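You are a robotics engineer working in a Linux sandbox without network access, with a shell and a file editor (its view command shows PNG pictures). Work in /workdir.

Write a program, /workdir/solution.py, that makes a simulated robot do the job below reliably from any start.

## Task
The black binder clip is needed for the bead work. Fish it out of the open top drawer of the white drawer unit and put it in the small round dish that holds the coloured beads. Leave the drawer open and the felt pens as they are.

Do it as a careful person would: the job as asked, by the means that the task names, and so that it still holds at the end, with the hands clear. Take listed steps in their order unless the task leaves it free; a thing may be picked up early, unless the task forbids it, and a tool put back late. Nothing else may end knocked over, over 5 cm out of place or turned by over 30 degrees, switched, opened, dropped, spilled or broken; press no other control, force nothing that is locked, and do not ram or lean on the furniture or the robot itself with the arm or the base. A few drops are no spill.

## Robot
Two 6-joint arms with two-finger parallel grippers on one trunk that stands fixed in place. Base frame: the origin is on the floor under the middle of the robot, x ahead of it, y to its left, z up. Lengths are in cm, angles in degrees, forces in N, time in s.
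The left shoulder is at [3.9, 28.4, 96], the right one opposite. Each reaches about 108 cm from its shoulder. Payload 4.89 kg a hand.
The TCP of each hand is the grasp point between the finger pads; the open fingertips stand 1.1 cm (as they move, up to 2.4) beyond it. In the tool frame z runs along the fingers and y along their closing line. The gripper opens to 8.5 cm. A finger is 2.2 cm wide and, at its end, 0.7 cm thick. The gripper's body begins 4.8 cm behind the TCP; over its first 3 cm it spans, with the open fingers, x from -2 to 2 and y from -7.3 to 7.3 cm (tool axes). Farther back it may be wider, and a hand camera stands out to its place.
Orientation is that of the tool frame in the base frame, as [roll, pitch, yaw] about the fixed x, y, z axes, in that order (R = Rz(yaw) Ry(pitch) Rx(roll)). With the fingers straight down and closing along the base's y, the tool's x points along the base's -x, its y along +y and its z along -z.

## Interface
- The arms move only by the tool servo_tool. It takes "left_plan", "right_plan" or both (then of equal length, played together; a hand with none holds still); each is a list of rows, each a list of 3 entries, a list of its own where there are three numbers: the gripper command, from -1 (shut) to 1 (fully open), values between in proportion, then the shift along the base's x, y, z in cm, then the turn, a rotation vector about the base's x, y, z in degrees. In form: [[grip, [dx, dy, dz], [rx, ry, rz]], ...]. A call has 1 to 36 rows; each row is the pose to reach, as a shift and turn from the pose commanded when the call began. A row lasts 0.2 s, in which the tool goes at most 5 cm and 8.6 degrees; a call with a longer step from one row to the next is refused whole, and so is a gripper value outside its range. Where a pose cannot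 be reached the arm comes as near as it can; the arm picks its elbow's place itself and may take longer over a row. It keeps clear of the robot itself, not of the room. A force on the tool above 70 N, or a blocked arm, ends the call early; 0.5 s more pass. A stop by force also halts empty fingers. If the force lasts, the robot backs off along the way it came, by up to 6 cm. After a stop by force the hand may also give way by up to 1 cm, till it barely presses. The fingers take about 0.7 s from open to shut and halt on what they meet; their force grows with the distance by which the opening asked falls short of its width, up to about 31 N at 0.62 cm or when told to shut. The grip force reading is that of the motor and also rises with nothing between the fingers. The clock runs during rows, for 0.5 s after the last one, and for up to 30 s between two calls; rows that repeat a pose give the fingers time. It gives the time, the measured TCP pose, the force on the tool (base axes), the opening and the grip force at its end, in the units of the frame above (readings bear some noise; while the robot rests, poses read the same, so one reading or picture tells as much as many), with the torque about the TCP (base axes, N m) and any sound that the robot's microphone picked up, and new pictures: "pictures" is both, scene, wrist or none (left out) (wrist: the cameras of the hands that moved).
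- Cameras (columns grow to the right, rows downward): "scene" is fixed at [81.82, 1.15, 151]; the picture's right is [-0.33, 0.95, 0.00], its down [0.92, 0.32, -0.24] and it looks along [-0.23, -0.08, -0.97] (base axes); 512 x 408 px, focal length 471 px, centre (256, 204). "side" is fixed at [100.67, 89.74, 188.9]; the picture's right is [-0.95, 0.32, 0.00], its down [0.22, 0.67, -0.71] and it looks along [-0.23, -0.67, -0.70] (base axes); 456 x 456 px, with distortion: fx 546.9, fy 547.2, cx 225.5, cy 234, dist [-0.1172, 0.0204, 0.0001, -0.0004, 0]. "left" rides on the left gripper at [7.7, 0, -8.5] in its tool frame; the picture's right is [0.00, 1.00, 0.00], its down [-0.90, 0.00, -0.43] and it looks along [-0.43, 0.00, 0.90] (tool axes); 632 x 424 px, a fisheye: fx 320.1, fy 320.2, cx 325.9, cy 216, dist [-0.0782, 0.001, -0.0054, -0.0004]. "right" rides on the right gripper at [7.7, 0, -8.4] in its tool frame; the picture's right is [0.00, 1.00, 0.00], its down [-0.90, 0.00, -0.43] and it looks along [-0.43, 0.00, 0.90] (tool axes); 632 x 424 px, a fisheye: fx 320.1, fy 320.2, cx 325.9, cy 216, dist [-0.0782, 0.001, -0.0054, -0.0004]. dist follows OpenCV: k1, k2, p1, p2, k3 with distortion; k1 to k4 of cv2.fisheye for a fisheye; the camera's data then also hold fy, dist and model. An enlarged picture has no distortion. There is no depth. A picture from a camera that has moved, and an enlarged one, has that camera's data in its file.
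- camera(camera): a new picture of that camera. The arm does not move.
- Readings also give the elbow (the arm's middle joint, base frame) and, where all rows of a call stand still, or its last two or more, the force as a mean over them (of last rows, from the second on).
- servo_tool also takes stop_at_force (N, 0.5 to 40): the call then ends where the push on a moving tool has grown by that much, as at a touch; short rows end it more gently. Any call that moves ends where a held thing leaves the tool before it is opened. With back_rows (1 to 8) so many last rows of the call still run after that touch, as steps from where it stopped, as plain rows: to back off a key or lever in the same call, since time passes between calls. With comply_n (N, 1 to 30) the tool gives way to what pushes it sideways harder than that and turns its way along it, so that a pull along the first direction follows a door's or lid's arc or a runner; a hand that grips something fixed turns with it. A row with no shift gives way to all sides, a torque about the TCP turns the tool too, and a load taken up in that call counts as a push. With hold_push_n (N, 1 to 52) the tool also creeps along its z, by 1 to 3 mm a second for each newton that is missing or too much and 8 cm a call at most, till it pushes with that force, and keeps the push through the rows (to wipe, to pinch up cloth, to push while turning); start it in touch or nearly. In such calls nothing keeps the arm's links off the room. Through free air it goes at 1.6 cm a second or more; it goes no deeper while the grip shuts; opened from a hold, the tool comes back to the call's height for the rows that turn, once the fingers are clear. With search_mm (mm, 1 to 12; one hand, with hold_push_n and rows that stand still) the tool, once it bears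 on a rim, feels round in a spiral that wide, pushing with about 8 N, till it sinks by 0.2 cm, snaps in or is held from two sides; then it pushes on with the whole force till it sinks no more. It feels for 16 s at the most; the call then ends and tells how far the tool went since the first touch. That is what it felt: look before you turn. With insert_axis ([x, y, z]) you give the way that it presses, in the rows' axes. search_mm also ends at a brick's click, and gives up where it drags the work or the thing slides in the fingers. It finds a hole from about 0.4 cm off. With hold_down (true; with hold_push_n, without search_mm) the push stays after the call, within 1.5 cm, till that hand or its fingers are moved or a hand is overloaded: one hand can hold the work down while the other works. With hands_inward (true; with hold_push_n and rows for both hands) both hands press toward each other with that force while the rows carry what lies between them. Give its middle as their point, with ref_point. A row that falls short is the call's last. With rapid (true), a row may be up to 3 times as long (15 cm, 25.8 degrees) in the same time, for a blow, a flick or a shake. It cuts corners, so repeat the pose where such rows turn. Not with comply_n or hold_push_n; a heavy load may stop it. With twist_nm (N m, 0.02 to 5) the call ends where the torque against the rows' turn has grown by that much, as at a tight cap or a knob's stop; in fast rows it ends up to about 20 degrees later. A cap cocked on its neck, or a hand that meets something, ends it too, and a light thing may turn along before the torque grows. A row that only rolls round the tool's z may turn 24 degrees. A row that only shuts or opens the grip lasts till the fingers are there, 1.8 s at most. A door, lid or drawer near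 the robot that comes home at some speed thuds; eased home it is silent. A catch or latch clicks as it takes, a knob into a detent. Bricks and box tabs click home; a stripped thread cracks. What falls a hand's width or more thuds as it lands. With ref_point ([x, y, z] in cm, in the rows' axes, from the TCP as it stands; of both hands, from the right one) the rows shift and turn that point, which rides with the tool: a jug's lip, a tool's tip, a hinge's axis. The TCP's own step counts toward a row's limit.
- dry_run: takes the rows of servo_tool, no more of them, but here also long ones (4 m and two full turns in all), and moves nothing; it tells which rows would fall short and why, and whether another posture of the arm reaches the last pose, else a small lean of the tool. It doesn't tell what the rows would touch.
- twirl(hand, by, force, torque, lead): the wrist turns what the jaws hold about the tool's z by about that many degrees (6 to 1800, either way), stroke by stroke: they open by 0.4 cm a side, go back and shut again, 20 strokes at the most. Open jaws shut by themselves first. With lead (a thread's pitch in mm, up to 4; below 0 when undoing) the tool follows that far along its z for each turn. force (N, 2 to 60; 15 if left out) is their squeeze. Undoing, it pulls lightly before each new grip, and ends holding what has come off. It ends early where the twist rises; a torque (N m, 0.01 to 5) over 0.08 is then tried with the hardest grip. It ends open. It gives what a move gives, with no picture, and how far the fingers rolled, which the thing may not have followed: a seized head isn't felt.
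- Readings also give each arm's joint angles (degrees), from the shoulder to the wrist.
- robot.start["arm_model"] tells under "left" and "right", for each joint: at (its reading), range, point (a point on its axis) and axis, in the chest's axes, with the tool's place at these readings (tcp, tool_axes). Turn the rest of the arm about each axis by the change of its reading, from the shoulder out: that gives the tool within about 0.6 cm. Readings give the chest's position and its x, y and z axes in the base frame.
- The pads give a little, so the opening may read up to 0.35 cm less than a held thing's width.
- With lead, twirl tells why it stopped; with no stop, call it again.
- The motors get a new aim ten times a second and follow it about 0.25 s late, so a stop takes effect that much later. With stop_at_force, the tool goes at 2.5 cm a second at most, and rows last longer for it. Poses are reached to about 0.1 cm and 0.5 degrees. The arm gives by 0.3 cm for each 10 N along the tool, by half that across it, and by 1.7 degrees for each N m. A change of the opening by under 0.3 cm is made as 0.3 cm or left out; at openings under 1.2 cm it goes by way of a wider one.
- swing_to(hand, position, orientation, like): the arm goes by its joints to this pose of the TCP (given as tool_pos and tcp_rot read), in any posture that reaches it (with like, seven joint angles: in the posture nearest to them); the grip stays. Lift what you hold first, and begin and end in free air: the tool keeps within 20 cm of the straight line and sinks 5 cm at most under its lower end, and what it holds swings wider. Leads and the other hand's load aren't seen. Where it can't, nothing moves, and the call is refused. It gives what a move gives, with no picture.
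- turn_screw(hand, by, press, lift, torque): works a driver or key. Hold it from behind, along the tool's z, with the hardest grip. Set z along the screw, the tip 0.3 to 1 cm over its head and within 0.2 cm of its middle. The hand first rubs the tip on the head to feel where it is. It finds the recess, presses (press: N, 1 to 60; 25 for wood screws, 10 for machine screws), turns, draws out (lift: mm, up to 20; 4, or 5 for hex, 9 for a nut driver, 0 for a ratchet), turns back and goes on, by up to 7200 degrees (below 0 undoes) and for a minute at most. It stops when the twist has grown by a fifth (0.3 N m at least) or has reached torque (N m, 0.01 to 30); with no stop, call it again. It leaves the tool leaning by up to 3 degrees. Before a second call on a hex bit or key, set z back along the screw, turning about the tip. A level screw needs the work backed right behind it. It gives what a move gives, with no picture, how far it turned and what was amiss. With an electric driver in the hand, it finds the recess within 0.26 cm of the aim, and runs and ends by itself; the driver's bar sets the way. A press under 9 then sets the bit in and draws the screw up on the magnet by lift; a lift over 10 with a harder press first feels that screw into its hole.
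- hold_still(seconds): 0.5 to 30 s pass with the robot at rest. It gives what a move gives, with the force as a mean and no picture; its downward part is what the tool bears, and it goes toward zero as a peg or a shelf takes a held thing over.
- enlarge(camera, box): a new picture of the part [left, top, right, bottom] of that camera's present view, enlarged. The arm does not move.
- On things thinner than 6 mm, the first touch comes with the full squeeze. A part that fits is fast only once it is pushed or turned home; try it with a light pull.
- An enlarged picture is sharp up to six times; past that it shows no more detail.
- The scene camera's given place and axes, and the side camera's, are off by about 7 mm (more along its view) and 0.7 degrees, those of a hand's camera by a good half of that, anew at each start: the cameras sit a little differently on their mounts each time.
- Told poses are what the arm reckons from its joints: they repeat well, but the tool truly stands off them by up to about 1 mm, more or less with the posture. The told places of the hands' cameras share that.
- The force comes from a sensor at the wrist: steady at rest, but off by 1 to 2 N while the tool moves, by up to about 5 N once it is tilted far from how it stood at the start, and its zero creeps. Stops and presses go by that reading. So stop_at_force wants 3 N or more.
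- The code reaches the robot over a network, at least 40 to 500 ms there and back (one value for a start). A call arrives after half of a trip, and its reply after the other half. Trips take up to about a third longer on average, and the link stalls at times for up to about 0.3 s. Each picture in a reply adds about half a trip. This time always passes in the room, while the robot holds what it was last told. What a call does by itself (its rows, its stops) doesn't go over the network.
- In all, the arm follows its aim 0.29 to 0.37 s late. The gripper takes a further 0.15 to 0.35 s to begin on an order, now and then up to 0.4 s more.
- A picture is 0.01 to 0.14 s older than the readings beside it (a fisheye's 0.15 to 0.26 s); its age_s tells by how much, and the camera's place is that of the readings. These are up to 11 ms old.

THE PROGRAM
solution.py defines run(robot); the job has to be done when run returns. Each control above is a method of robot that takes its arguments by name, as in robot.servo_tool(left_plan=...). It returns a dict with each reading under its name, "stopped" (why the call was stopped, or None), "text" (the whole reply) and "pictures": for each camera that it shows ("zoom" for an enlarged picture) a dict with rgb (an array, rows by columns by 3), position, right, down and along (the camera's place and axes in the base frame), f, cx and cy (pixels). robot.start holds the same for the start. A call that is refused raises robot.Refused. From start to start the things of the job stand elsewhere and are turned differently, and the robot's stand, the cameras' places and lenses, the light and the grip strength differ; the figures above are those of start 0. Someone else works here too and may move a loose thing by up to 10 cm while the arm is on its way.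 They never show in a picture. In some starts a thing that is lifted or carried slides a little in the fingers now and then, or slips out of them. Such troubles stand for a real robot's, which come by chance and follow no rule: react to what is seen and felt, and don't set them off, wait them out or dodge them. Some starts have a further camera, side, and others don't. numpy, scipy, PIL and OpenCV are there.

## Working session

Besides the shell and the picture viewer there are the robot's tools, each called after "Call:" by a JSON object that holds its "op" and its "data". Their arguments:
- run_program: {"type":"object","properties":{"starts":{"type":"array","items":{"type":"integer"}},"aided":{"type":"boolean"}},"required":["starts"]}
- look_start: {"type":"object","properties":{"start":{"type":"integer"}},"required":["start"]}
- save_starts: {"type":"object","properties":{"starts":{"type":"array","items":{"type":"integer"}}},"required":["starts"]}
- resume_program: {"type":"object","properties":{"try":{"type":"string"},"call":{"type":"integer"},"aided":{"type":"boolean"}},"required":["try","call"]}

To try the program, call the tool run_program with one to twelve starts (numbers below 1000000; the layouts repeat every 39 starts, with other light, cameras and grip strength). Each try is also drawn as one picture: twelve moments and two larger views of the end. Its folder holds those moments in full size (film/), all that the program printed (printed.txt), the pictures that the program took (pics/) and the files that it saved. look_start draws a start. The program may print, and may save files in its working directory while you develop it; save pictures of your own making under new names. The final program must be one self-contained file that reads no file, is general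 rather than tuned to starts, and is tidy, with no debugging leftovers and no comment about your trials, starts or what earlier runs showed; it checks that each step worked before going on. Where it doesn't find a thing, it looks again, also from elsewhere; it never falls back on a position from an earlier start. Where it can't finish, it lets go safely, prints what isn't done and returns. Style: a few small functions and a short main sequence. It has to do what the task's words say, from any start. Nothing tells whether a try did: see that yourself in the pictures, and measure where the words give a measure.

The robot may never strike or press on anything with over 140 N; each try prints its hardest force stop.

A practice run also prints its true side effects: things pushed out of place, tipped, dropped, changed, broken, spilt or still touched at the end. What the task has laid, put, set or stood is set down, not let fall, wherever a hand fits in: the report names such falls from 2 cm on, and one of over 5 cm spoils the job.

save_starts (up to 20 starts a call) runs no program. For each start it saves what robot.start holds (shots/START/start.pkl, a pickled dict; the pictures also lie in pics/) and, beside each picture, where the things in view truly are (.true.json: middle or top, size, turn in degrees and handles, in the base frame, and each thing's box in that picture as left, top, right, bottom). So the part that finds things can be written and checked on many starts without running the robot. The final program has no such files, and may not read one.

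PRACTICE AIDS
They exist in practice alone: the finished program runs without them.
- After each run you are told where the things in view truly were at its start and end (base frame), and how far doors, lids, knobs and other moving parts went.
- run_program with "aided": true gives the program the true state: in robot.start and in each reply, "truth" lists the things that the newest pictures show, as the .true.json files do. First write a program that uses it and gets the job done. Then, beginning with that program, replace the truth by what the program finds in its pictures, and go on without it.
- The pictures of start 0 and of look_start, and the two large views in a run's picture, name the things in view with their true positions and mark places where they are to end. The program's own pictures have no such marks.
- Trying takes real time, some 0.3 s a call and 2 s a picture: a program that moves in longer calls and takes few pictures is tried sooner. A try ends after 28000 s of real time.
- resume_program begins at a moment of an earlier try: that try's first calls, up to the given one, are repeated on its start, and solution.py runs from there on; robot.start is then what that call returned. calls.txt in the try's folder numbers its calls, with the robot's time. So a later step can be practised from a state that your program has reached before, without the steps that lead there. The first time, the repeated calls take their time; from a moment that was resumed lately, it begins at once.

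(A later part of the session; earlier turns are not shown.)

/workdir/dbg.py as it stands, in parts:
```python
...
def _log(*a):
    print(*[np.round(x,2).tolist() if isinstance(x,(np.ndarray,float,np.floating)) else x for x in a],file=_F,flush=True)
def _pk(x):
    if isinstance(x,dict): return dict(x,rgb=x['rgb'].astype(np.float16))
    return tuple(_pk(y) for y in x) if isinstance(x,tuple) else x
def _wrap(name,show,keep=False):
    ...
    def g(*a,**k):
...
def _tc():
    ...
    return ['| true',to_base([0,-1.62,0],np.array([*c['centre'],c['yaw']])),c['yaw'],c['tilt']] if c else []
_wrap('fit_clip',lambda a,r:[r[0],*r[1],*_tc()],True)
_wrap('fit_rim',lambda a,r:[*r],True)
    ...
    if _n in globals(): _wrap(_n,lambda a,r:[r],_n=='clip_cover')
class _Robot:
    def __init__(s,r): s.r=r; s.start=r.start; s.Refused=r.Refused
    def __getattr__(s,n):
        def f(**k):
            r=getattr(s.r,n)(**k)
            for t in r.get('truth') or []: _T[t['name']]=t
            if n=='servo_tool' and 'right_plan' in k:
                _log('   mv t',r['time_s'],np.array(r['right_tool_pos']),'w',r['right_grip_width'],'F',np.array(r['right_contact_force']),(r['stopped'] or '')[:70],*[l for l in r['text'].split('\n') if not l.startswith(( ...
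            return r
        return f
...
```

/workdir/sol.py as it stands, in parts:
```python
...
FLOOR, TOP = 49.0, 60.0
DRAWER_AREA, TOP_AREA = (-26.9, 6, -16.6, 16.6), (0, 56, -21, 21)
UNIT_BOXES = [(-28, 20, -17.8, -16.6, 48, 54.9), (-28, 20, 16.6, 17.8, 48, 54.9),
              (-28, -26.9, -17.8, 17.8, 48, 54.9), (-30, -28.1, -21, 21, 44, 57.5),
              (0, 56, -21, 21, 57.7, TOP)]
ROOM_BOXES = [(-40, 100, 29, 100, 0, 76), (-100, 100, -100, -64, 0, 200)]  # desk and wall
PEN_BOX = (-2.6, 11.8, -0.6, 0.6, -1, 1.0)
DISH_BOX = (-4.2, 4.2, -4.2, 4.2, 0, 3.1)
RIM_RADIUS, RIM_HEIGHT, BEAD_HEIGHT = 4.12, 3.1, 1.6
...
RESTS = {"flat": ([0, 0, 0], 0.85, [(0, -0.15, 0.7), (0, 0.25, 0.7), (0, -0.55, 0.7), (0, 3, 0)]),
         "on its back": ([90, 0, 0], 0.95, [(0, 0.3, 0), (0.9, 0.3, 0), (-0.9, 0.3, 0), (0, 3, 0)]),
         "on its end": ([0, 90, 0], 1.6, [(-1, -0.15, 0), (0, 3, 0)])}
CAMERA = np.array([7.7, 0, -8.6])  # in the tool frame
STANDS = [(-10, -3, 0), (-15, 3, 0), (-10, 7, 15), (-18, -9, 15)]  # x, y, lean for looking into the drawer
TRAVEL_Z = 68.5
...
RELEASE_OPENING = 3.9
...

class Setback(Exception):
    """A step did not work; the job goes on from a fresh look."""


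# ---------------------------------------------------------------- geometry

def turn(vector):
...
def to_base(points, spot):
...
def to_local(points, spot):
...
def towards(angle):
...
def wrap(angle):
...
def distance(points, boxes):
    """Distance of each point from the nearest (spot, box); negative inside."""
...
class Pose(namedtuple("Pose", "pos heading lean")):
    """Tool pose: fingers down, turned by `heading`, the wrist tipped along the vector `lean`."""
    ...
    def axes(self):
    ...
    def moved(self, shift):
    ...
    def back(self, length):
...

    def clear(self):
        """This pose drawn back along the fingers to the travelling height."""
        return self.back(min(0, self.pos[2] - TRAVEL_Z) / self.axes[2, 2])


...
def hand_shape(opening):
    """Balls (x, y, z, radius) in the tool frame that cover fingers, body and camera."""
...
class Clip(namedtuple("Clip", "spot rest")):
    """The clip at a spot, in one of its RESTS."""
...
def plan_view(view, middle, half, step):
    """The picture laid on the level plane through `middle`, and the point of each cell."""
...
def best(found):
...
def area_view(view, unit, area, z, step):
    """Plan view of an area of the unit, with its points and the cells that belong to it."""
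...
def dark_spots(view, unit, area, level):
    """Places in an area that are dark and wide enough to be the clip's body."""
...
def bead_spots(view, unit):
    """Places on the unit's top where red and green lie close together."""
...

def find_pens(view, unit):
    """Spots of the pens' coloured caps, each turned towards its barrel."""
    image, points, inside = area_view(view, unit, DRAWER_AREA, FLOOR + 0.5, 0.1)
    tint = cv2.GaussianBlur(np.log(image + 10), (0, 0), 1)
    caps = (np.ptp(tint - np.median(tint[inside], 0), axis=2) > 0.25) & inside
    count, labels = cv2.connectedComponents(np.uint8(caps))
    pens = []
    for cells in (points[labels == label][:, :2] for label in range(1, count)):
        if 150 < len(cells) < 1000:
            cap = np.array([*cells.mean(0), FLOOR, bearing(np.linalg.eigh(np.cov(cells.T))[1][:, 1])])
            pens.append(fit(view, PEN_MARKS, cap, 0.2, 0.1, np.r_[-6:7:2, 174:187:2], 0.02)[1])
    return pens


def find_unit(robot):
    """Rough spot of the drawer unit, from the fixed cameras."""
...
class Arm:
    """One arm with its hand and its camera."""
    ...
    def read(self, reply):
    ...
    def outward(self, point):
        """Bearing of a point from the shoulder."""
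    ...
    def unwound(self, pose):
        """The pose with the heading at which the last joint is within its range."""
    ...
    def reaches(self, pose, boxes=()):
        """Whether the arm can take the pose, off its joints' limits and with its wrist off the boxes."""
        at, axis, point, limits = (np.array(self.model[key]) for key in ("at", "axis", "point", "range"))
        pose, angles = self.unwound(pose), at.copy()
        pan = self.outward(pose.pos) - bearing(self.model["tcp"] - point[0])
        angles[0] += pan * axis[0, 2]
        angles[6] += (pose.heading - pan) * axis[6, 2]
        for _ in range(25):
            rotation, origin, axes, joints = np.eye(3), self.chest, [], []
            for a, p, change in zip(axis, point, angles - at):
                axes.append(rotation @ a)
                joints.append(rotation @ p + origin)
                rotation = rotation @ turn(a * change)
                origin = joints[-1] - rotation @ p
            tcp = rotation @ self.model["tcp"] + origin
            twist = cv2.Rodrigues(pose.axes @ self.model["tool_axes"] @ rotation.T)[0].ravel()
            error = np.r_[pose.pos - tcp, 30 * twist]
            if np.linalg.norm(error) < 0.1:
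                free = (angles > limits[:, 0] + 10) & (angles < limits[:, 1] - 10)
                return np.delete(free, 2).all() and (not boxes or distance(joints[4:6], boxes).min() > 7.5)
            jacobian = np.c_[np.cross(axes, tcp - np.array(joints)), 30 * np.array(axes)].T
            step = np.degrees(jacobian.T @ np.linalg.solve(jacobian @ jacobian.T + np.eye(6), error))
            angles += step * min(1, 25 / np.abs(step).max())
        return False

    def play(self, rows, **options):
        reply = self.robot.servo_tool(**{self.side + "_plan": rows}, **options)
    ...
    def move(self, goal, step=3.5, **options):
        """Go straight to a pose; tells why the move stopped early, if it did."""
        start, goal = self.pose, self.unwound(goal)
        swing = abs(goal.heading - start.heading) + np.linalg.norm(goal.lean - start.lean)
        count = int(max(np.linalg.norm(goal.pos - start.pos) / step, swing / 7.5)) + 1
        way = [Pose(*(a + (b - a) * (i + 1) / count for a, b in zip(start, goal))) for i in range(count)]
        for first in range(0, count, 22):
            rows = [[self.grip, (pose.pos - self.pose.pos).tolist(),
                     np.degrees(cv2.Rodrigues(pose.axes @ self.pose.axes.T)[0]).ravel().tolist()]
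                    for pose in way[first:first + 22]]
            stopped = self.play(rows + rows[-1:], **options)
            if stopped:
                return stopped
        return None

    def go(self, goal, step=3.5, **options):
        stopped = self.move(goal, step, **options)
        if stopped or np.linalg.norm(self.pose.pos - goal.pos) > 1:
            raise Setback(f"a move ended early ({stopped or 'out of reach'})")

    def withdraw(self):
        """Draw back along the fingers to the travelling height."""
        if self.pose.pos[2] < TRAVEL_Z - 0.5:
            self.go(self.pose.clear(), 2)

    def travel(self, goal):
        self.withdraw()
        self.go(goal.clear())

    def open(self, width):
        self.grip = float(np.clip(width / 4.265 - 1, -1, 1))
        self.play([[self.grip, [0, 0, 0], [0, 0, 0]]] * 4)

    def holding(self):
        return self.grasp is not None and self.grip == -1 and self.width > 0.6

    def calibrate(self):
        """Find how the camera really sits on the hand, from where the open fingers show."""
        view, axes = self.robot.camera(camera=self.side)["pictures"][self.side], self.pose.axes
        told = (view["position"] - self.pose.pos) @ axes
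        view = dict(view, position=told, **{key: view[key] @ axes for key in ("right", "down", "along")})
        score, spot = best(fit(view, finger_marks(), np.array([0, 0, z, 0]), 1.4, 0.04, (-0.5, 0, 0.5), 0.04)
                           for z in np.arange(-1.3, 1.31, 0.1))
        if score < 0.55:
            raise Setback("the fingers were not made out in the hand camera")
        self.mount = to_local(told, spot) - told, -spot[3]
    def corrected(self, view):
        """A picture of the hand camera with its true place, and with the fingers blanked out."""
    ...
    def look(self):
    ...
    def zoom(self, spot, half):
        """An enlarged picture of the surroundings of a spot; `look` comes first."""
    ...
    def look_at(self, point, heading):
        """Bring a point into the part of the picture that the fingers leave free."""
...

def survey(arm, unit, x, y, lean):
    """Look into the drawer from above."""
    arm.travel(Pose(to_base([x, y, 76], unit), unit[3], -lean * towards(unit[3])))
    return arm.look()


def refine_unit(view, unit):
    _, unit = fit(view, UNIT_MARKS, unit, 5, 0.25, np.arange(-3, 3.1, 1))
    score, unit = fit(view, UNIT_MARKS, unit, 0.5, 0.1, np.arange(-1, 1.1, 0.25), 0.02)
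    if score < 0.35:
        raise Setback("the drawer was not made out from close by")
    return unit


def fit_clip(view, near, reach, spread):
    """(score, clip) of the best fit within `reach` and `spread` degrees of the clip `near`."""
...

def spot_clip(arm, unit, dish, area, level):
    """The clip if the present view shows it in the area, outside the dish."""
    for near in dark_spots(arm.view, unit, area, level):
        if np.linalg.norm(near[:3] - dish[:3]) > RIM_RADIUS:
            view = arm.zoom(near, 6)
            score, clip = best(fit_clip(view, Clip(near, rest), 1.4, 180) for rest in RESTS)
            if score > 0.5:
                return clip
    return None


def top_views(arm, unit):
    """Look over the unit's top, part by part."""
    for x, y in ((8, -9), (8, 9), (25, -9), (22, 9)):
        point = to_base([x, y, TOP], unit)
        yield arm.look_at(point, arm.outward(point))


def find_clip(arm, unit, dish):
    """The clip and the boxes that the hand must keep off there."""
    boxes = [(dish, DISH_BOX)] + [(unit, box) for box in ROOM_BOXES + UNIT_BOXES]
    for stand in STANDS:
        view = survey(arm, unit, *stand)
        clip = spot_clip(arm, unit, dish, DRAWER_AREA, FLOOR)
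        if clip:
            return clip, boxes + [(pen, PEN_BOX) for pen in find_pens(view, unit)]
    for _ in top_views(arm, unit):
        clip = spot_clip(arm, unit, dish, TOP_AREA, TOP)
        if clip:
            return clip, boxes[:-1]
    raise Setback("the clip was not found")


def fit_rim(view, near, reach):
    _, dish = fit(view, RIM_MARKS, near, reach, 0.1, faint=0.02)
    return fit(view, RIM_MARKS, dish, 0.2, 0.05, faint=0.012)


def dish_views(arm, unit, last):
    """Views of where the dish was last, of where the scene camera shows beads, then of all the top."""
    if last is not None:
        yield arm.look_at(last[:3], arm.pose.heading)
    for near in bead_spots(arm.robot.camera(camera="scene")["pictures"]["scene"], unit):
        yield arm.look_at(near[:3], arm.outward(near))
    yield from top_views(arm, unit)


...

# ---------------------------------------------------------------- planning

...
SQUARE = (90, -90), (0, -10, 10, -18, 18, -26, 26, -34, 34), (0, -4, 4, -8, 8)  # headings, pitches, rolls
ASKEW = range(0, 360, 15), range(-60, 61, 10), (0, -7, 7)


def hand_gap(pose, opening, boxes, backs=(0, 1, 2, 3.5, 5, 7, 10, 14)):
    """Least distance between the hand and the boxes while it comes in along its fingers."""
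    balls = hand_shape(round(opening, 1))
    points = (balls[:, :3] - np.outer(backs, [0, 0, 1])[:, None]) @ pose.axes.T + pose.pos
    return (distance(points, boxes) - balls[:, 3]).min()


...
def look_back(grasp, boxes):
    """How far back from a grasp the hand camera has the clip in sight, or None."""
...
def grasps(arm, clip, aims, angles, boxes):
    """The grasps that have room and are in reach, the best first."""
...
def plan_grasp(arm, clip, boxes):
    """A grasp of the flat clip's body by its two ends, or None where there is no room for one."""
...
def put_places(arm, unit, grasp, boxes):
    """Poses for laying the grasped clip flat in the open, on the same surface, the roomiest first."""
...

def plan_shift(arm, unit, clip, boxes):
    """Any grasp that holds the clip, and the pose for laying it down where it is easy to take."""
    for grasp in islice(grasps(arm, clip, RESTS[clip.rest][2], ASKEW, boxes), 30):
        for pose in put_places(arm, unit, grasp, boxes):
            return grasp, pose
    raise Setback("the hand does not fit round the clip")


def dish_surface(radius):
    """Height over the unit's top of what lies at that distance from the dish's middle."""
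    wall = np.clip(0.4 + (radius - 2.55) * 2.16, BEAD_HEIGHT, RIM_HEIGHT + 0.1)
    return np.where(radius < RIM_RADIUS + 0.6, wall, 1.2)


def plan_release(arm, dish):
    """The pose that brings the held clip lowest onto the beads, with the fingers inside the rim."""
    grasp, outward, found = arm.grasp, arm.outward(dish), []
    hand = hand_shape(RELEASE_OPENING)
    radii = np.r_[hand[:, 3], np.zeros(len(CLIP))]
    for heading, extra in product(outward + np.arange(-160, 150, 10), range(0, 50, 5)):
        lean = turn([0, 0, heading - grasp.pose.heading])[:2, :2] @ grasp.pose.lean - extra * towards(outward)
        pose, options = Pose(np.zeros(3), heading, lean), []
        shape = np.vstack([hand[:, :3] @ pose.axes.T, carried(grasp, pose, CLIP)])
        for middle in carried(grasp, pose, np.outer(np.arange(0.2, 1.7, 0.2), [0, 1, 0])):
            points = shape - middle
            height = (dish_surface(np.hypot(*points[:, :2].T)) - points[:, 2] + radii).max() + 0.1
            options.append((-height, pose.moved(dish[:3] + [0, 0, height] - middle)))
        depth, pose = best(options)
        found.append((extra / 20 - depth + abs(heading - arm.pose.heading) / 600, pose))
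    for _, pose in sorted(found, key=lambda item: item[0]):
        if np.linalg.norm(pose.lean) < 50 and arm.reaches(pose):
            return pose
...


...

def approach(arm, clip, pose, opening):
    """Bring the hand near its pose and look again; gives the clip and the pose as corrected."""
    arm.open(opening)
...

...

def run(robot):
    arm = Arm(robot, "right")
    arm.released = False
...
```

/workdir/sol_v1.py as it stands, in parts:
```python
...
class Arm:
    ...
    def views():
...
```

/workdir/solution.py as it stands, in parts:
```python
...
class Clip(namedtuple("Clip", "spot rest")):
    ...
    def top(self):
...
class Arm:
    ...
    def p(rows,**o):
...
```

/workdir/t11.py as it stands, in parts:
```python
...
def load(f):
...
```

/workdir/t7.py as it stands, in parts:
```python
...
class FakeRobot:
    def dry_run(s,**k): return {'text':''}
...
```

```bash
cd /workdir && grep -n "FAIL" o_moved.txt; echo; cat o_start.txt | cut -c1-190; cat tab.py; cat t9.py; cat grid.py
```

```text
2:1 [ 3. -3.] 165 flat FAIL the hand does not fit round the clip 2s
22:21 [ 4. 10.] 63 flat FAIL the hand does not fit round the clip 1s
32:31 [6. 3.] 104 flat FAIL the hand does not fit round the clip 1s
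43:3 [  3. -10.] 127 flat FAIL the hand does not fit round the clip 2s
73:33 [ 6. -7.] -43 flat FAIL the hand does not fit round the clip 1s
78:38 [-25. -13.] -102 flat FAIL the hand does not fit round the clip 2s
80:1 [5. 4.] 165 flat FAIL the hand does not fit round the clip 1s
91:12 [-1. 13.] -156 flat FAIL the hand does not fit round the clip 1s
100:21 [4. 5.] 63 flat FAIL the hand does not fit round the clip 1s
119:1 [ 5. -4.] 165 flat FAIL the hand does not fit round the clip 1s
134:16 [-24. -14.] -85 flat FAIL the hand does not fit round the clip 1s

0 [-14. -12.] 129 flat [G sk 0 p 34 r 4 w 3.2 op 4.5 gap 1.4 c 1.9] rel h 111 lean 34 low 61.70 incl 0 0s
1 [-4. -0.] 165 flat [S sk -90 p -10 r -0 w 5.1 op 6.3 gap 2.1 c 2.7] ->[-8. -6.] [G sk 0 p -10 r -0 w 3.2 op 4.4 gap 1.5 c 0.3] rel h 27 lean 25 low 61.70 incl 15 4s
2 [-13.  -9.] 87 flat [G sk 0 p 0 r 0 w 3.2 op 4.4 gap 2.1 c 0.1] rel h -7 lean 0 low 61.83 incl 0 0s
3 [ -1. -13.] 127 flat [S sk -90 p 60 r -7 w 1.7 op 6.4 gap 0.7 c 11.3] ->[-9. -9.] [G sk 0 p 0 r 0 w 3.2 op 4.4 gap 2.8 c 0.0] rel h -4 lean 0 low 61.83 incl 0 2s
4 [-26.  -9.] -90 flat [S sk 0 p 10 r 0 w 1.3 op 2.5 gap 2.5 c 1.5] ->[-18.  -9.] [G sk 0 p 10 r 0 w 3.2 op 4.4 gap 2.0 c 0.2] rel h 1 lean 10 low 61.76 incl 0 2s
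5 [ -9. -12.] -143 flat [G sk 0 p -18 r -0 w 3.2 op 4.4 gap 1.4 c 0.6] rel h -39 lean 18 low 61.70 incl 0 1s
6 [-15.  -6.] 125 flat [G sk 0 p -10 r 0 w 3.2 op 4.4 gap 0.8 c 2.3] rel h 36 lean 10 low 62.19 incl 0 0s
7 [-22. -12.] -49 flat [G sk 0 p 26 r 0 w 3.2 op 4.4 gap 1.3 c 1.1] rel h 123 lean 26 low 61.70 incl 0 1s
8 [ -5. -10.] -22 flat [G sk 0 p -26 r 8 w 3.2 op 4.6 gap 0.9 c 5.0] rel h 64 lean 27 low 61.70 incl 0 0s
9 [-7. -8.] -158 flat [G sk 0 p 10 r 4 w 3.2 op 4.5 gap 1.4 c 1.0] rel h 111 lean 11 low 61.76 incl 0 0s
10 [-4. -4.] -116 flat [G sk 0 p -10 r -0 w 3.2 op 4.4 gap 1.5 c 0.3] rel h -22 lean 10 low 61.76 incl 0 0s
11 [-13. -11.] -147 flat [G sk 0 p 0 r 0 w 3.2 op 4.4 gap 1.8 c 0.3] rel h -57 lean 0 low 61.83 incl 0 0s
12 [-7.  7.] -156 flat [S sk -90 p -10 r 0 w 5.1 op 6.3 gap 1.4 c 2.7] ->[-8. -6.] [G sk 0 p 10 r -0 w 3.2 op 4.4 gap 1.9 c 0.4] rel h 112 lean 10 low 61.76 incl 0 3s
13 [-21. -11.] -28 flat [G sk 0 p 26 r -4 w 3.2 op 4.5 gap 1.4 c 1.4] rel h 91 lean 26 low 61.70 incl 0 0s
14 [-15. -15.] 76 flat [S sk -75 p 10 r -0 w 5.4 op 6.6 gap 1.4 c 4.0] ->[-15.  -9.] [G sk 0 p 0 r 0 w 3.2 op 4.4 gap 2.1 c 0.2] rel h -12 lean 0 low 61.83 incl 0 2s
15 [-9. -9.] 99 flat [G sk 0 p 0 r 0 w 3.2 op 4.4 gap 2.2 c 0.1] rel h 7 lean 0 low 61.83 incl 0 0s
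16 [-14. -14.] -85 flat [S sk -90 p 10 r 0 w 5.1 op 6.3 gap 1.3 c 3.1] ->[-14.  -9.] [G sk 0 p 0 r 0 w 3.2 op 4.4 gap 1.7 c 0.1] rel h 1 lean 0 low 61.83 incl 0 2s
17 [-22.  -7.] -73 flat [G sk 0 p 0 r 0 w 3.2 op 4.4 gap 1.4 c 0.1] rel h 13 lean 0 low 61.83 incl 0 1s
18 [-20.  -8.] -63 flat [G sk 0 p 10 r 0 w 3.2 op 4.4 gap 2.8 c 0.1] rel h -134 lean 20 low 61.73 incl 10 1s
19 [-6. -5.] 100 flat [G sk 0 p 0 r 0 w 3.2 op 4.4 gap 2.0 c 0.1] rel h -97 lean 0 low 61.83 incl 0 0s
20 [ -6. -11.] 103 flat [G sk 0 p -0 r 4 w 3.2 op 4.5 gap 0.8 c 2.4] rel h 17 lean 4 low 61.78 incl 0 0s
21 [-3.  6.] 63 flat [G sk 0 p -26 r -0 w 3.2 op 4.4 gap 2.0 c 1.0] rel h -28 lean 26 low 61.70 incl 0 0s
22 [ -9. -14.] 36 flat [S sk 0 p -10 r 0 w 1.3 op 2.5 gap 1.5 c 1.7] ->[-9. -8.] [G sk 0 p 0 r 0 w 3.2 op 4.4 gap 2.8 c 0.3] rel h -55 lean 0 low 61.83 incl 0 2s
23 [-3.  8.] 48 flat [G sk 0 p 34 r 4 w 3.2 op 4.5 gap 1.5 c 2.6] rel h 139 lean 34 low 61.70 incl 0 0s
24 [-24. -10.] -63 flat [G sk 0 p 26 r -8 w 3.2 op 4.6 gap 0.6 c 6.2] rel h -45 lean 27 low 61.70 incl 0 0s
25 [-22. -12.] -133 flat [G sk 0 p 10 r -8 w 3.2 op 4.6 gap 0.6 c 5.4] rel h -66 lean 13 low 61.70 incl 0 1s
26 [-22.  -8.] -59 flat [G sk 0 p 18 r -0 w 3.2 op 4.4 gap 1.7 c 0.4] rel h 85 lean 18 low 61.70 incl 0 1s
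27 [-22.  -7.] -147 flat [G sk 0 p 34 r 4 w 3.2 op 4.5 gap 1.4 c 2.7] rel h -56 lean 34 low 61.70 incl 0 0s
28 [-10. -11.] 13 flat [G sk 0 p 0 r 0 w 3.2 op 4.4 gap 2.9 c 0.3] rel h 22 lean 10 low 61.70 incl 10 1s
29 [-11. -10.] 50 flat [G sk 0 p 0 r 0 w 3.2 op 4.4 gap 1.7 c 0.2] rel h -40 lean 0 low 61.83 incl 0 0s
30 [-4.  4.] -124 flat [G sk 0 p -18 r 0 w 3.2 op 4.4 gap 1.6 c 0.6] rel h -34 lean 18 low 61.70 incl 0 0s
31 [-2. -1.] 104 flat [G sk 0 p -18 r 0 w 3.2 op 4.4 gap 1.3 c 0.7] rel h 14 lean 18 low 61.70 incl 0 0s
32 [-10.  -7.] 102 flat [G sk 0 p 0 r 0 w 3.2 op 4.4 gap 1.6 c 0.1] rel h 12 lean 0 low 61.83 incl 0 0s
33 [-3. -7.] -43 flat [G sk 0 p 34 r -4 w 3.2 op 4.5 gap 0.9 c 4.2] rel h -137 lean 34 low 61.79 incl 0 0s
34 [ -8. -12.] 117 flat [G sk 0 p 18 r 8 w 3.2 op 4.6 gap 0.7 c 4.9] rel h 107 lean 20 low 61.70 incl 0 0s
35 [-12. -10.] -153 flat [G sk 0 p 0 r 0 w 3.2 op 4.4 gap 3.3 c 0.3] rel h 135 lean 0 low 61.83 incl 0 1s
36 [-14.  -8.] 24 flat [G sk 0 p 0 r 0 w 3.2 op 4.4 gap 3.8 c 0.3] rel h 28 lean 5 low 61.71 incl 5 1s
37 [-20. -10.] -163 flat [G sk 0 p -10 r -4 w 3.2 op 4.5 gap 1.5 c 0.9] rel h 111 lean 11 low 61.76 incl 0 0s
38 [-17. -10.] -102 flat [G sk 0 p 18 r -4 w 3.2 op 4.5 gap 1.4 c 1.5] rel h 159 lean 18 low 61.70 incl 0 0s
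import pickle,json,glob,sys,os
def truth(s):
    T={}
    for f in glob.glob(f'shots/{s}/pics/*.true.json'):
        for t in json.load(open(f))['things']: T.setdefault(t['name'],t)
    return T
if __name__=='__main__':
  for s in sorted(int(x) for x in os.listdir('shots')):
    d=pickle.load(open(f'shots/{s}/start.pkl','rb'));T=truth(s)
    c=T.get('binder clip',{});b=T.get('bead dish',{});dr=[v for k,v in T.items() if 'drawer' in k]
    print(s,'clip',c.get('centre'),c.get('size'),c.get('yaw'),c.get('tilt'),'dish',b.get('top'),b.get('size'),'dr',[(x['centre'],x['axis'],x['now']) for x in dr],'L',d['left_tool_pos'],'R',d['right_tool_pos'],list(d['pictures']), d['pictures']['scene']['position'], d['chest position'])
import pickle,glob,sys,time,numpy as np,cv2
from sol import *
from t7 import tclip
def draw(view,clip,col=(0,0,255),im=None):
    im=np.nan_to_num(view['rgb']).astype(np.uint8)[...,::-1].copy() if im is None else im
    for p in project(view,to_base(clip.marks(view['position'])[:,:3],clip.spot)): cv2.circle(im,tuple(int(x) for x in p),2,col,-1)
    return im
if __name__=='__main__':
  V=[]
  for f in sorted(glob.glob('runs/00[57]*/views.pkl')):
    for n,v,a,r,T in pickle.load(open(f,'rb')):
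        if n=='fit_clip':
            t=tclip(T['binder clip'])
            if np.linalg.norm(a[0][:2]-t[:2])<2 and not any(np.allclose(v['position'],w[1]['position'],atol=.3) for w in V): V.append((f[5:16],v,a[0],t))
  for v,z,p in pickle.load(open('stand.pkl','rb')) if False else pickle.load(open('runs/008_start12/stand.pkl','rb')): V.append(('stand',z,np.array([76.3,4.4,49,0]),np.array([76.3,4.4,49,-91])))
  ims=[]
  for f,v,near,t in V:
    t0=time.time(); R=[fit_clip(v,Clip(near*[1,1,1,0],r),1.5,180) for r in RESTS]; sc,c=best(R)
    e=c.spot-t
    print(f,[round(float(x[0]),2) for x in R],c.rest,'err',e[:2].round(2),'local',to_local(c.spot[:3],t)[:2].round(2),'yaw',round(wrap(e[3])),'dist %.0f'%np.linalg.norm(v['position']-t[:3]),'%.1fs'%(time.time()-t0))
    im=draw(v,c); ims.append(cv2.resize(im,(310,310)))
  while len(ims)%6: ims.append(0*ims[0])
  cv2.imwrite('m.png',np.vstack([np.hstack(ims[i:i+6]) for i in range(0,len(ims),6)]))
import sys,cv2,numpy as np
# grid.py out cols W files...
out,cols,W=sys.argv[1],int(sys.argv[2]),int(sys.argv[3]); ims=[]
for f in sys.argv[4:]:
    im=cv2.imread(f); s=W/im.shape[1]; im=cv2.resize(im,None,fx=s,fy=s,interpolation=cv2.INTER_AREA if s<1 else cv2.INTER_CUBIC)[:,:W]
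    cv2.putText(im,'/'.join(f.split('/')[-3:]).replace('/pics','')[:-4],(3,14),0,0.45,(0,0,255),1); ims.append(im)
rows=[]
for i in range(0,len(ims),cols):
    r=ims[i:i+cols]; H=max(x.shape[0] for x in r); row=np.zeros((H,W*cols,3),np.uint8)
    for j,x in enumerate(r): row[:x.shape[0],j*W:j*W+x.shape[1]]=x
    rows.append(row)
cv2.imwrite(out,np.vstack(rows))
```

```bash
cd /workdir && sed -n 318,360p sol.py; sed -n '/^def approach/,$p' sol_v1.py; ls runs; cat runs/012*/printed.txt | tail -30
```

```text
# ---------------------------------------------------------------- arm

class Arm:
    """One arm with its hand and its camera."""

    def __init__(self, robot, side):
        self.robot, self.side, self.model = robot, side, robot.start["arm_model"][side]
        self.chest = np.array(robot.start["chest position"])
        self.grip, self.heading, self.mount = 1.0, 0.0, (np.zeros(3), 0.0)
        self.view = self.grasp = None
        self.read(robot.start)

    def read(self, reply):
        rotation = Rotation.from_euler("xyz", reply[self.side + "_tcp_rot"], degrees=True).as_matrix()
        up = -rotation[:, 2]
        lean = towards(bearing(up)) * np.degrees(np.arccos(min(up[2], 1)))
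        heading = bearing(-turn([lean[1], -lean[0], 0]) @ rotation[:, 0])
        self.heading += wrap(heading - self.heading)
        self.pose = Pose(np.array(reply[self.side + "_tool_pos"]), self.heading, lean)
        self.width = reply[self.side + "_grip_width"]

    def outward(self, point):
        """Bearing of a point from the shoulder."""
        return bearing(point[:3] - self.chest - self.model["point"][0])

    def unwound(self, pose):
        """The pose with the heading at which the last joint is within its range."""
        middle = self.outward(pose.pos) - 10
        return pose._replace(heading=middle + wrap(pose.heading - middle))

    def reaches(self, pose, boxes=()):
        """Whether the arm can take the pose, off its joints' limits and with its wrist off the boxes."""
        at, axis, point, limits = (np.array(self.model[key]) for key in ("at", "axis", "point", "range"))
        pose, angles = self.unwound(pose), at.copy()
        pan = self.outward(pose.pos) - bearing(self.model["tcp"] - point[0])
        angles[0] += pan * axis[0, 2]
        angles[6] += (pose.heading - pan) * axis[6, 2]
        for _ in range(25):
            rotation, origin, axes, joints = np.eye(3), self.chest, [], []
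            for a, p, change in zip(axis, point, angles - at):
                axes.append(rotation @ a)
                joints.append(rotation @ p + origin)
                rotation = rotation @ turn(a * change)
003_start0
004_start1
004_start14
004_start3
004_start4
005_start0
005_start14
006_start0
007_start12
007_start14
007_start3
008_start12
009_start1
009_start12
009_start22
009_start3
010_start36
011_start3
012_start3
{'stopped': None, 'text': "right hand would fall short: row 2 (row 2: the arm would meet the robot's body; short by 5.3 cm and 0.0 degrees; no clear posture reaches the last pose from here; it does with the tool turned by [-15.0, 0.0, 0.0] degrees about the base axes)", 'right hand would fall short': "row 2 (row 2: the arm would meet the robot's body; short by 5.3 cm and 0.0 degrees; no clear posture reaches the last pose from here; it does with the tool turned by [-15.0, 0.0, 0.0] degrees about the base axes)", 'pictures': {}} True
{'stopped': None, 'text': "right hand would fall short: row 1, 2 (row 1: the arm would meet the robot's body; short by 2.3 cm and 1.0 degrees; no clear posture reaches the last pose from here; it does with the tool turned by [-21.0, 21.0, 0.0] degrees about the base axes)", 'right hand would fall short': "row 1, 2 (row 1: the arm would meet the robot's body; short by 2.3 cm and 1.0 degrees; no clear posture reaches the last pose from here; it does with the tool turned by [-21.0, 21.0, 0.0] degrees about the base axes)", 'pictures': {}} True
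44.9 [ 34.71 -16.8   70.41] 3.0 [0.3, 0.7, 0.1] 
48.3 [ -5.95 -17.23  68.49] 3.0 [0.2, 0.3, 0.3] 
50.4 [ -5.99 -17.23  59.24] 3.0 [0.5, 0.7, 0.5] 
53.0 [ -5.99 -17.21  55.2 ] 3.0 [0.1, 0.3, 0.3] 
55.2 [ -6.01 -17.43  55.21] 1.22 [-5.3, -5.5, 0.8] 
[30.0]
57.9 [ -9.12 -17.43  55.21] 1.22 [-2.7, -8.4, 0.2] 
Traceback (most recent call last):
  File "solution.py", line 802, in run
    slide(0,12); arm.open(8.53); survey(arm,unit,-15,-1,0); survey(arm,unit,-22,-1,25)
    ~~~~~^^^^^^
  File "solution.py", line 801, in slide
    arm.go(arm.pose.moved(np.r_[(a-b)*towards(unit[3]),0]),.6); dr(); arm.open(3); arm.withdraw(); dr()
    ~~~~~~^^^^^^^^^^^^^^^^^^^^^^^^^^^^^^^^^^^^^^^^^^^^^^^^^^^^
  File "solution.py", line 401, in go
    raise Setback(f"a move ended early ({stopped or 'out of reach'})")
<run_path>.Setback: a move ended early (out of reach)
```

View /workdir/start0/pics/000_side.png

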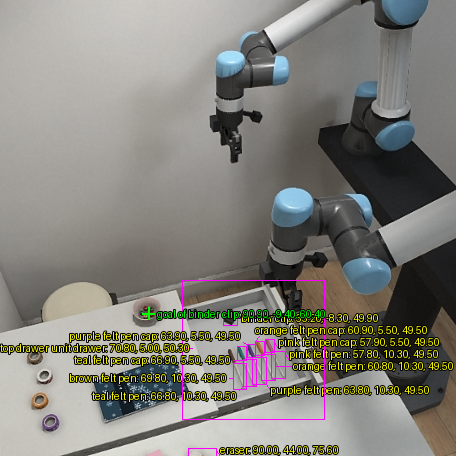

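```bash
cd /workdir && rm -f m.png && cat > t12.py <<'E'
import pickle,glob,sys,numpy as np,cv2
from sol import *
ims=[]
for f in sorted(glob.glob('runs/0*/views.pkl')):
    try: L=pickle.load(open(f,'rb'))
    except Exception as e: print(f,e); continue
    seen=set()
    for n,v,a,r,T in L:
        if n=='fit_rim' and r[0]>0.35:
            c=T.get('binder clip'); inn=bool(c and c['centre'][2]>60 and np.linalg.norm(np.array(c['centre'][:2])-r[1][:2])<4)
            if inn in seen: continue
            seen.add(inn)
            v=dict(v,rgb=v['rgb'].astype(np.float32))
            im,_=plan_view(v,r[1][:3]+[0,0,2.5],5.5,0.05); im=np.nan_to_num(im).astype(np.uint8)[...,::-1].copy()
            cv2.putText(im,f[5:-10]+' %d'%inn,(3,12),0,.4,(0,0,255),1); ims.append(im)
while len(ims)%6: ims.append(0*ims[0])
cv2.imwrite('m.png',np.vstack([np.hstack(ims[i:i+6]) for i in range(0,len(ims),6)]))
E
python3 t12.py
```

```text
(no output)
```

View /workdir/m.png

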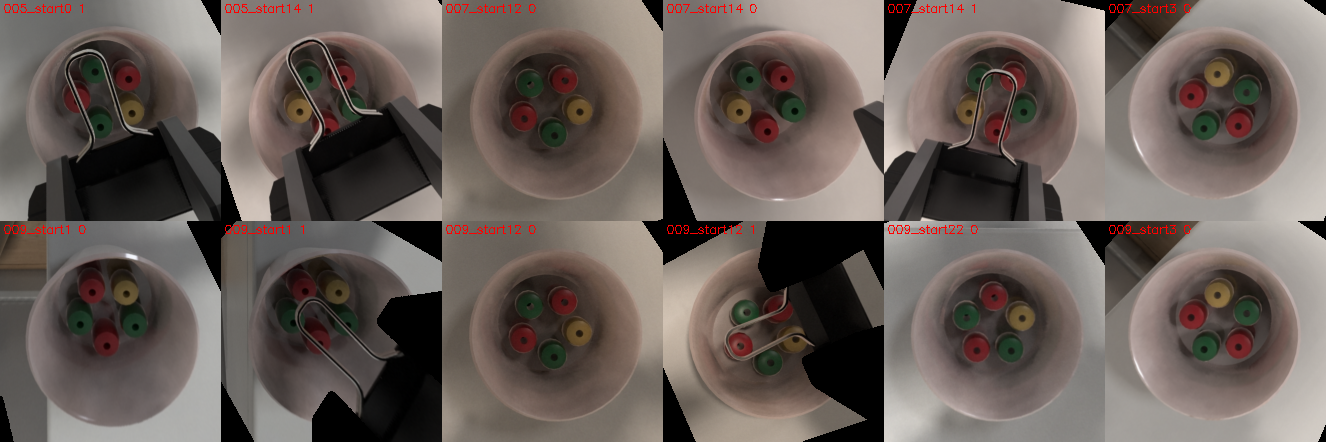

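```bash
cd /workdir && cp sol.py sol_v3.py && cat > ed.py <<'E'
import re
s=open('sol.py').read()
def rep(a,b,n=1):
    global s
    assert s.count(a)>=1,a
    assert n!=1 or s.count(a)==1,('multi',a)
    s=s.replace(a,b)
def between(a,b,new):
    global s
    i=s.index(a); j=s.index(b,i) if b else len(s)
    s=s[:i]+new+s[j:]

between('DRAWER_AREA, TOP_AREA =','ROOM_BOXES','''DRAWER_AREA, TOP_AREA = (-26.9, 6, -16.6, 16.6), (0, 56, -21, 21)
TOP_BOX = (0, 56, -21, 21, 57.7, TOP)
FRONT_BOXES = [(-28, -26.9, -17.8, 17.8, 48, 54.9), (-30, -28.1, -21, 21, 44, 57.5)]
SIDE_BOXES = [(-28, 20, -17.8, -16.6, 48, 54.9), (-28, 20, 16.6, 17.8, 48, 54.9)]
''')
between('STANDS =','class Setback','''STANDS = [(-10, -3, 76, 0), (-15, 3, 76, 0), (-15, 0, 70, 40), (-10, 7, 76, 15), (-18, -9, 76, 15)]  # x, y, z, lean
TRAVEL_Z = 68.5
MARGIN = 0.55
WIDE_OPEN = 8.53
ROUNDS = 10


''')
rep('''# ---------------------------------------------------------------- geometry
''','''class Site:
    """What is known of the work place."""

    def __init__(self, unit):
        self.unit, self.dish, self.pens = unit, None, []
        self.pulled = 0.0  # how much further out the drawer stands than at first

    def boxes(self, sides=SIDE_BOXES):
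        """All that the hand must keep off, as (spot, box)."""
        drawer = np.r_[to_base([-self.pulled, 0, 0], self.unit), self.unit[3]]
        return ([(self.unit, box) for box in ROOM_BOXES + [TOP_BOX]] + [(self.dish, DISH_BOX)]
                + [(drawer, box) for box in FRONT_BOXES + sides] + [(pen, PEN_BOX) for pen in self.pens])

    def floor_in_sight(self, view):
        """The part of the drawer's floor that the unit's top does not hide from a camera."""
        x, _, z = to_local(view["position"], self.unit)
        return DRAWER_AREA[0] - self.pulled, min(-x * (57.7 - FLOOR) / (z - 57.7), 15), *DRAWER_AREA[2:]


# ---------------------------------------------------------------- geometry
''')
rep('''    def clear(self):''','''    def way_to(self, goal, count):
        return [Pose(*(a + (b - a) * (i + 1) / count for a, b in zip(self, goal))) for i in range(count)]

    def clear(self):''')
rep('''def find_pens(view, unit):
    """Spots of the pens' coloured caps, each turned towards its barrel."""
    image, points, inside = area_view(view, unit, DRAWER_AREA, FLOOR + 0.5, 0.1)''','''def find_pens(view, unit, area):
    """Spots of the pens' coloured caps, each turned towards its barrel."""
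    image, points, inside = area_view(view, unit, area, FLOOR + 0.5, 0.1)''')

between('    def reaches(self','        at, axis, point','''    def joints_for(self, pose):
        """Where the joints lie at a pose; None if it is out of reach or near a joint's limit."""
''')
between('''                return np.delete(free''','            jacobian','''                return joints if np.delete(free, 2).all() else None
''')
between('''        return False

    def play''','    def go(self','''        return None

    def reaches(self, pose, boxes=()):
        """Whether the arm can come down to a pose, with its wrist off the boxes."""
        joints = self.joints_for(pose)
        if joints is None or boxes and distance(joints[4:6], boxes).min() < 7.5:
            return False
        way = self.pose.way_to(self.unwound(pose.clear()), 4) + [pose]
        return "fall short" not in self.robot.dry_run(**self.plan(way))["text"]

    def plan(self, way):
        return {self.side + "_plan": [
            [self.grip, (pose.pos - self.pose.pos).tolist(),
             np.degrees(cv2.Rodrigues(pose.axes @ self.pose.axes.T)[0]).ravel().tolist()] for pose in way]}

    def play(self, way, **options):
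        reply = self.robot.servo_tool(**self.plan(way), **options)
        self.read(reply)
        return reply["stopped"]

    def move(self, goal, step=3.5, **options):
        """Go straight to a pose; tells why the move stopped early, if it did."""
        start, goal = self.pose, self.unwound(goal)
        swing = abs(goal.heading - start.heading) + np.linalg.norm(goal.lean - start.lean)
        way = start.way_to(goal, int(max(np.linalg.norm(goal.pos - start.pos) / step, swing / 7.5)) + 1)
        for part in (way[first:first + 22] for first in range(0, len(way), 22)):
            stopped = self.play(part + part[-1:], **options)
            if stopped:
                return stopped
        return None

''')
rep('self.play([[self.grip, [0, 0, 0], [0, 0, 0]]] * 4)','self.play([self.pose] * 4)')

between('def survey(','def refine_unit','''def survey(arm, unit, stands):
    """Look into the drawer from each of the stands that is in reach."""
    for *point, lean in stands:
        pose = Pose(to_base(point, unit), unit[3], -lean * towards(unit[3]))
        if arm.reaches(pose):
            arm.travel(pose)
            yield arm.look()


''')
between('def spot_clip(','def top_views','''def spot_clip(arm, site, area, level):
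    """The clip if the present view shows it in the area, outside the dish."""
    for near in dark_spots(arm.view, site.unit, area, level):
        if np.linalg.norm(near[:3] - site.dish[:3]) > RIM_RADIUS:
            view = arm.zoom(near, 6)
            score, clip = best(fit_clip(view, Clip(near, rest), 1.4, 180) for rest in RESTS)
            if score > 0.5:
                return clip
    return None


''')
between('def find_clip(','def fit_rim','''def find_clip(arm, site):
    """Look for the clip in the drawer, then on the unit's top; notes where the pens lie."""
    for count, view in enumerate(survey(arm, site.unit, STANDS)):
        area = site.floor_in_sight(view)
        if count == 0:
            site.pens = find_pens(view, site.unit, area)
        clip = spot_clip(arm, site, area, FLOOR)
        if clip:
            return clip
    for _ in top_views(arm, site.unit):
        clip = spot_clip(arm, site, TOP_AREA, TOP)
        if clip:
            return clip
    raise Setback("the clip was not found")


''')
between('def dish_views(','# ---------------------------------------------------------------- planning','''def dish_guesses(arm, site):
    """Look where the dish was last, where the scene camera shows beads, then over all the top."""
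    if site.dish is not None:
        arm.look_at(site.dish[:3], arm.outward(site.dish))
        yield site.dish
        yield from bead_spots(arm.view, site.unit)
    for near in bead_spots(arm.robot.camera(camera="scene")["pictures"]["scene"], site.unit):
        yield from bead_spots(arm.look_at(near[:3], arm.outward(near)), site.unit)
    for view in top_views(arm, site.unit):
        yield from bead_spots(view, site.unit)


def find_dish(arm, site):
    """Note where the dish stands, known by its beads and its rim; gives a close view of it."""
    for near in dish_guesses(arm, site):
        view = arm.zoom(near, 6.5)
        score, dish = fit_rim(view, near, 2.5)
        if score > 0.38:
            site.dish = dish
            return view
    raise Setback("the dish was not found")


def darkest_patch(view, dish):
    """How bright the darkest solid patch in the dish is, as a part of the dish's own brightness."""
    image, points = plan_view(view, dish[:3] + [0, 0, RIM_HEIGHT], RIM_RADIUS + 1, 0.1)
    grey, radius = np.nan_to_num(image.max(2), nan=255), np.linalg.norm(points[..., :2] - dish[:2], axis=-1)
    patches = cv2.dilate(cv2.medianBlur(grey, 3), cv2.getStructuringElement(cv2.MORPH_ELLIPSE, (13, 13)))
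    return patches[radius < RIM_RADIUS - 1].min() / np.percentile(grey[radius < RIM_RADIUS], 75)


def clip_in_dish(arm, site):
    return darkest_patch(find_dish(arm, site), site.dish) < 0.33


''')
rep('backs=(0, 1, 2, 3.5, 5, 7, 10, 14)','backs=(0, 1, 2, 3.5, 5, 7, 10, 14, 18, 23)')
rep('range(-60, 61, 10)','range(-50, 51, 10)')
between('def plan_shift(','def dish_surface','''def plan_shift(arm, unit, clip, boxes):
    """Any grasp that holds the clip and the pose for laying it down where it is easy to take, or None."""
    for grasp in islice(grasps(arm, clip, RESTS[clip.rest][2], ASKEW, boxes), 30):
        for pose in put_places(arm, unit, grasp, boxes):
            return grasp, pose
    return None


def plan_slide(arm, site, pulled):
    """The two ends of a move that slides the drawer by one of its side walls."""
    boxes = site.boxes(sides=[])
    for lean, x, y in product((0, 15, -15, 30), (-7, -12), (-17.2, 17.2)):
        ends = [Pose(to_base([x - out, y, 55.2], site.unit), site.unit[3], -lean * towards(site.unit[3]))
                for out in (site.pulled, pulled)]
        if all(hand_gap(end, 3, boxes) > 1.5 and arm.reaches(end, boxes) for end in ends):
            return ends
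    raise Setback("the drawer's side walls are out of reach")


''')
rep('hand = hand_shape(RELEASE_OPENING)','hand = hand_shape(round(grasp.width + 0.7, 1))')
between('def approach(',None,'''def approach(arm, grasp, boxes):
    """Bring the open fingers near the clip and look again; gives the grasp as corrected."""
    arm.open(grasp.opening)
    arm.travel(grasp.pose)
    arm.go(grasp.pose.back(look_back(grasp, boxes)), 2.5)
    arm.look()
    score, clip = fit_clip(arm.zoom(grasp.clip.spot, 5.5), grasp.clip, 1.5, 25)
    change = clip.spot - grasp.clip.spot
    if score < 0.4 or np.hypot(*change[:2]) > 0.9 or abs(change[3]) > 12:
        raise Setback("the clip is no longer where it was seen")
    grasp = grasp._replace(pose=grasp.pose.moved(change[:3]), clip=clip)
    arm.go(grasp.pose.back(3), 1.5)
    return grasp


def take(arm, grasp, boxes):
    """Close on the clip and lift it."""
    grasp = approach(arm, grasp, boxes)
    arm.move(grasp.pose, 0.5, stop_at_force=5)
    if np.linalg.norm(arm.pose.pos - grasp.pose.pos) > 0.7:
        raise Setback("the fingers met something on the way down")
    arm.open(0)
    if abs(arm.width - grasp.width) > 0.6:
        arm.open(grasp.opening)
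        raise Setback("the fingers did not close on the clip as planned")
    arm.grasp = grasp._replace(pose=arm.pose)
    arm.withdraw()


def let_go(arm):
    arm.open(arm.width + 0.7)
    arm.grasp = None
    arm.go(arm.pose.back(3), 0.7)


def set_down(arm, pose):
    """Lower the held clip gently to a pose and let go of it there."""
    arm.travel(pose)
    arm.go(pose.back(2.5), 2)
    arm.move(pose, 0.4, stop_at_force=4)
    let_go(arm)


def slide_drawer(arm, site, pulled):
    """Take the drawer by a side wall and slide it till it stands `pulled` further out than at first."""
    if abs(pulled - site.pulled) < 0.3:
        return
    start, end = plan_slide(arm, site, pulled)
    arm.travel(start)
    arm.open(3)
    arm.go(start.back(4), 2)
    arm.go(start, 0.5, stop_at_force=5)
    arm.open(0)
    held, start = 0.8 < arm.width < 1.6, arm.pose
    if held:
        arm.move(start._replace(pos=end.pos), 0.5, stop_at_force=25)
        site.pulled -= (arm.pose.pos - start.pos)[:2] @ towards(site.unit[3])
    arm.open(3)
    arm.withdraw()
    if abs(pulled - site.pulled) >= 0.3:
        raise Setback("the drawer did not slide all the way")


def fetch(arm, site):
    """Pick up the clip; where the fingers do not fit round it, first get it into the open."""
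    for _ in range(4):
        arm.withdraw()
        arm.open(WIDE_OPEN)
        clip = find_clip(arm, site)
        boxes = site.boxes()
        grasp = plan_grasp(arm, clip, boxes)
        if grasp:
            return take(arm, grasp, boxes)
        shift = plan_shift(arm, site.unit, clip, boxes)
        if shift:
            take(arm, shift[0], boxes)
            set_down(arm, shift[1])
        else:
            slide_drawer(arm, site, 12)
    raise Setback("the fingers do not fit round the clip")


def sight_dish(arm, dish):
    """How far the dish under the hand is from where it was seen."""
    arm.look()
    score, seen = fit_rim(arm.zoom(dish, 5.5), dish, 1.2)
    if score < 0.2 or np.linalg.norm(seen[:2] - dish[:2]) > 0.9:
        raise Setback("the dish is no longer where it was seen")
    return seen[:3] - dish[:3]


def lay_in(arm, dish):
    """Lay the held clip on the beads."""
    pose = plan_release(arm, dish)
    arm.travel(pose)
    arm.go(pose.back(3.5), 1.5)
    pose = pose.moved(sight_dish(arm, dish))
    arm.go(pose.back(2.5), 1)
    arm.move(pose, 0.4, stop_at_force=4)
    sight_dish(arm, dish)
    let_go(arm)


def prepare(arm):
    """Find the unit, move the idle arm aside and set the hand camera right."""
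    unit = find_unit(arm.robot)
    Arm(arm.robot, "left").go(Pose(to_base([-32, 42, 98], unit), 0, np.zeros(2)))
    next(survey(arm, unit, [(-15, -1, 76, 0)]))
    arm.calibrate()
    return Site(refine_unit(arm.look(), unit))


def move_clip(arm, site):
    """Bring the clip into the dish from wherever it is now, and see that it lies there."""
    there = clip_in_dish(arm, site)
    if not arm.holding():
        if there:
            return True
        fetch(arm, site)
    lay_in(arm, site.dish)
    if not clip_in_dish(arm, site):
        raise Setback("the clip does not show in the dish")
    return True


def persist(step, arm, *args):
    """The result of a step, tried anew after each setback; None if it never works."""
    for _ in range(ROUNDS):
        try:
            return step(arm, *args) or True
        except (Setback, arm.robot.Refused) as why:
            print(f"Setback: {why}.")
    return None


def run(robot):
    arm = Arm(robot, "right")
    site = persist(prepare, arm)
    if not site or not persist(move_clip, arm, site):
        print("Not done: the clip is not in the dish.")
    if site and not persist(slide_drawer, arm, site, 0):
        print("Not done: the drawer stands further out than it did.")
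    arm.withdraw()
    arm.move(arm.pose.moved([0, 0, 10]))
''')
open('sol.py','w').write(s)
E
python3 ed.py && python3 - <<'E'
s=open('/workdir/dbg.py').read()
i=s.index("_wrap('fit_clip'"); j=s.index('class _Robot')
s=s[:i]+'''_wrap('fit_clip',lambda a,r:[r[0],r[1].rest[:9].replace(' ','_'),r[1].spot,*_tc()],True)
_wrap('fit_rim',lambda a,r:[*r,'| true',np.array(_T.get('bead dish',{}).get('top',[0]))],True)
_wrap('refine_unit',lambda a,r:[r],True)
_wrap('find_unit',lambda a,r:[r])
_wrap('dark_spots',lambda a,r:[np.array(r)],True)
_wrap('bead_spots',lambda a,r:[np.array(r)],True)
_wrap('darkest_patch',lambda a,r:[float(r)],True)
_wrap('find_pens',lambda a,r:[np.array([[*to_local(p[:3],a[1])[:2],wrap(p[3]-a[1][3])] for p in r]).round()],True)
def _p(g,b):
    if not g: return [None]
    r=g.pose; return [r.pos,'h',round(r.heading),'p',round(r.lean@towards(r.heading)),'r',round(r.lean@towards(r.heading+90)),'w',g.width,'op',g.opening,'gap',hand_gap(r,g.opening,b),'c',g.cost]
_wrap('plan_grasp',lambda a,r:_p(r,a[2]))
_wrap('plan_shift',lambda a,r:_p(r[0],a[3])+['->',r[1].pos,r[1].lean] if r else [None])
_wrap('plan_release',lambda a,r:[r.pos,r.heading,r.lean])
_wrap('plan_slide',lambda a,r:[r[0].pos,r[1].pos,r[0].lean])
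'''+s[j:]
s=s.replace("def _pk(x):\n","def _pk(x):\n    if isinstance(x,Clip): return (x.spot,x.rest)\n")
s=s.replace("            if n=='servo_tool' and","            if n=='dry_run' and 'fall short' in r['text']: _log('   dry',r['text'][:110])\n            if n=='servo_tool' and")
s=s.replace("def run(robot):\n","def print(*a,**k):\n    import builtins; builtins.print(*a,**k)\n    if 'file' not in k: _log('PRINT',*a)\ndef run(robot):\n")
open('/workdir/dbg.py','w').write(s)
E
cat sol.py dbg.py > solution.py && python3 -c "import sol" && python3 -m pyflakes sol.py
```

```text
python3.13: No module named pyflakes
```

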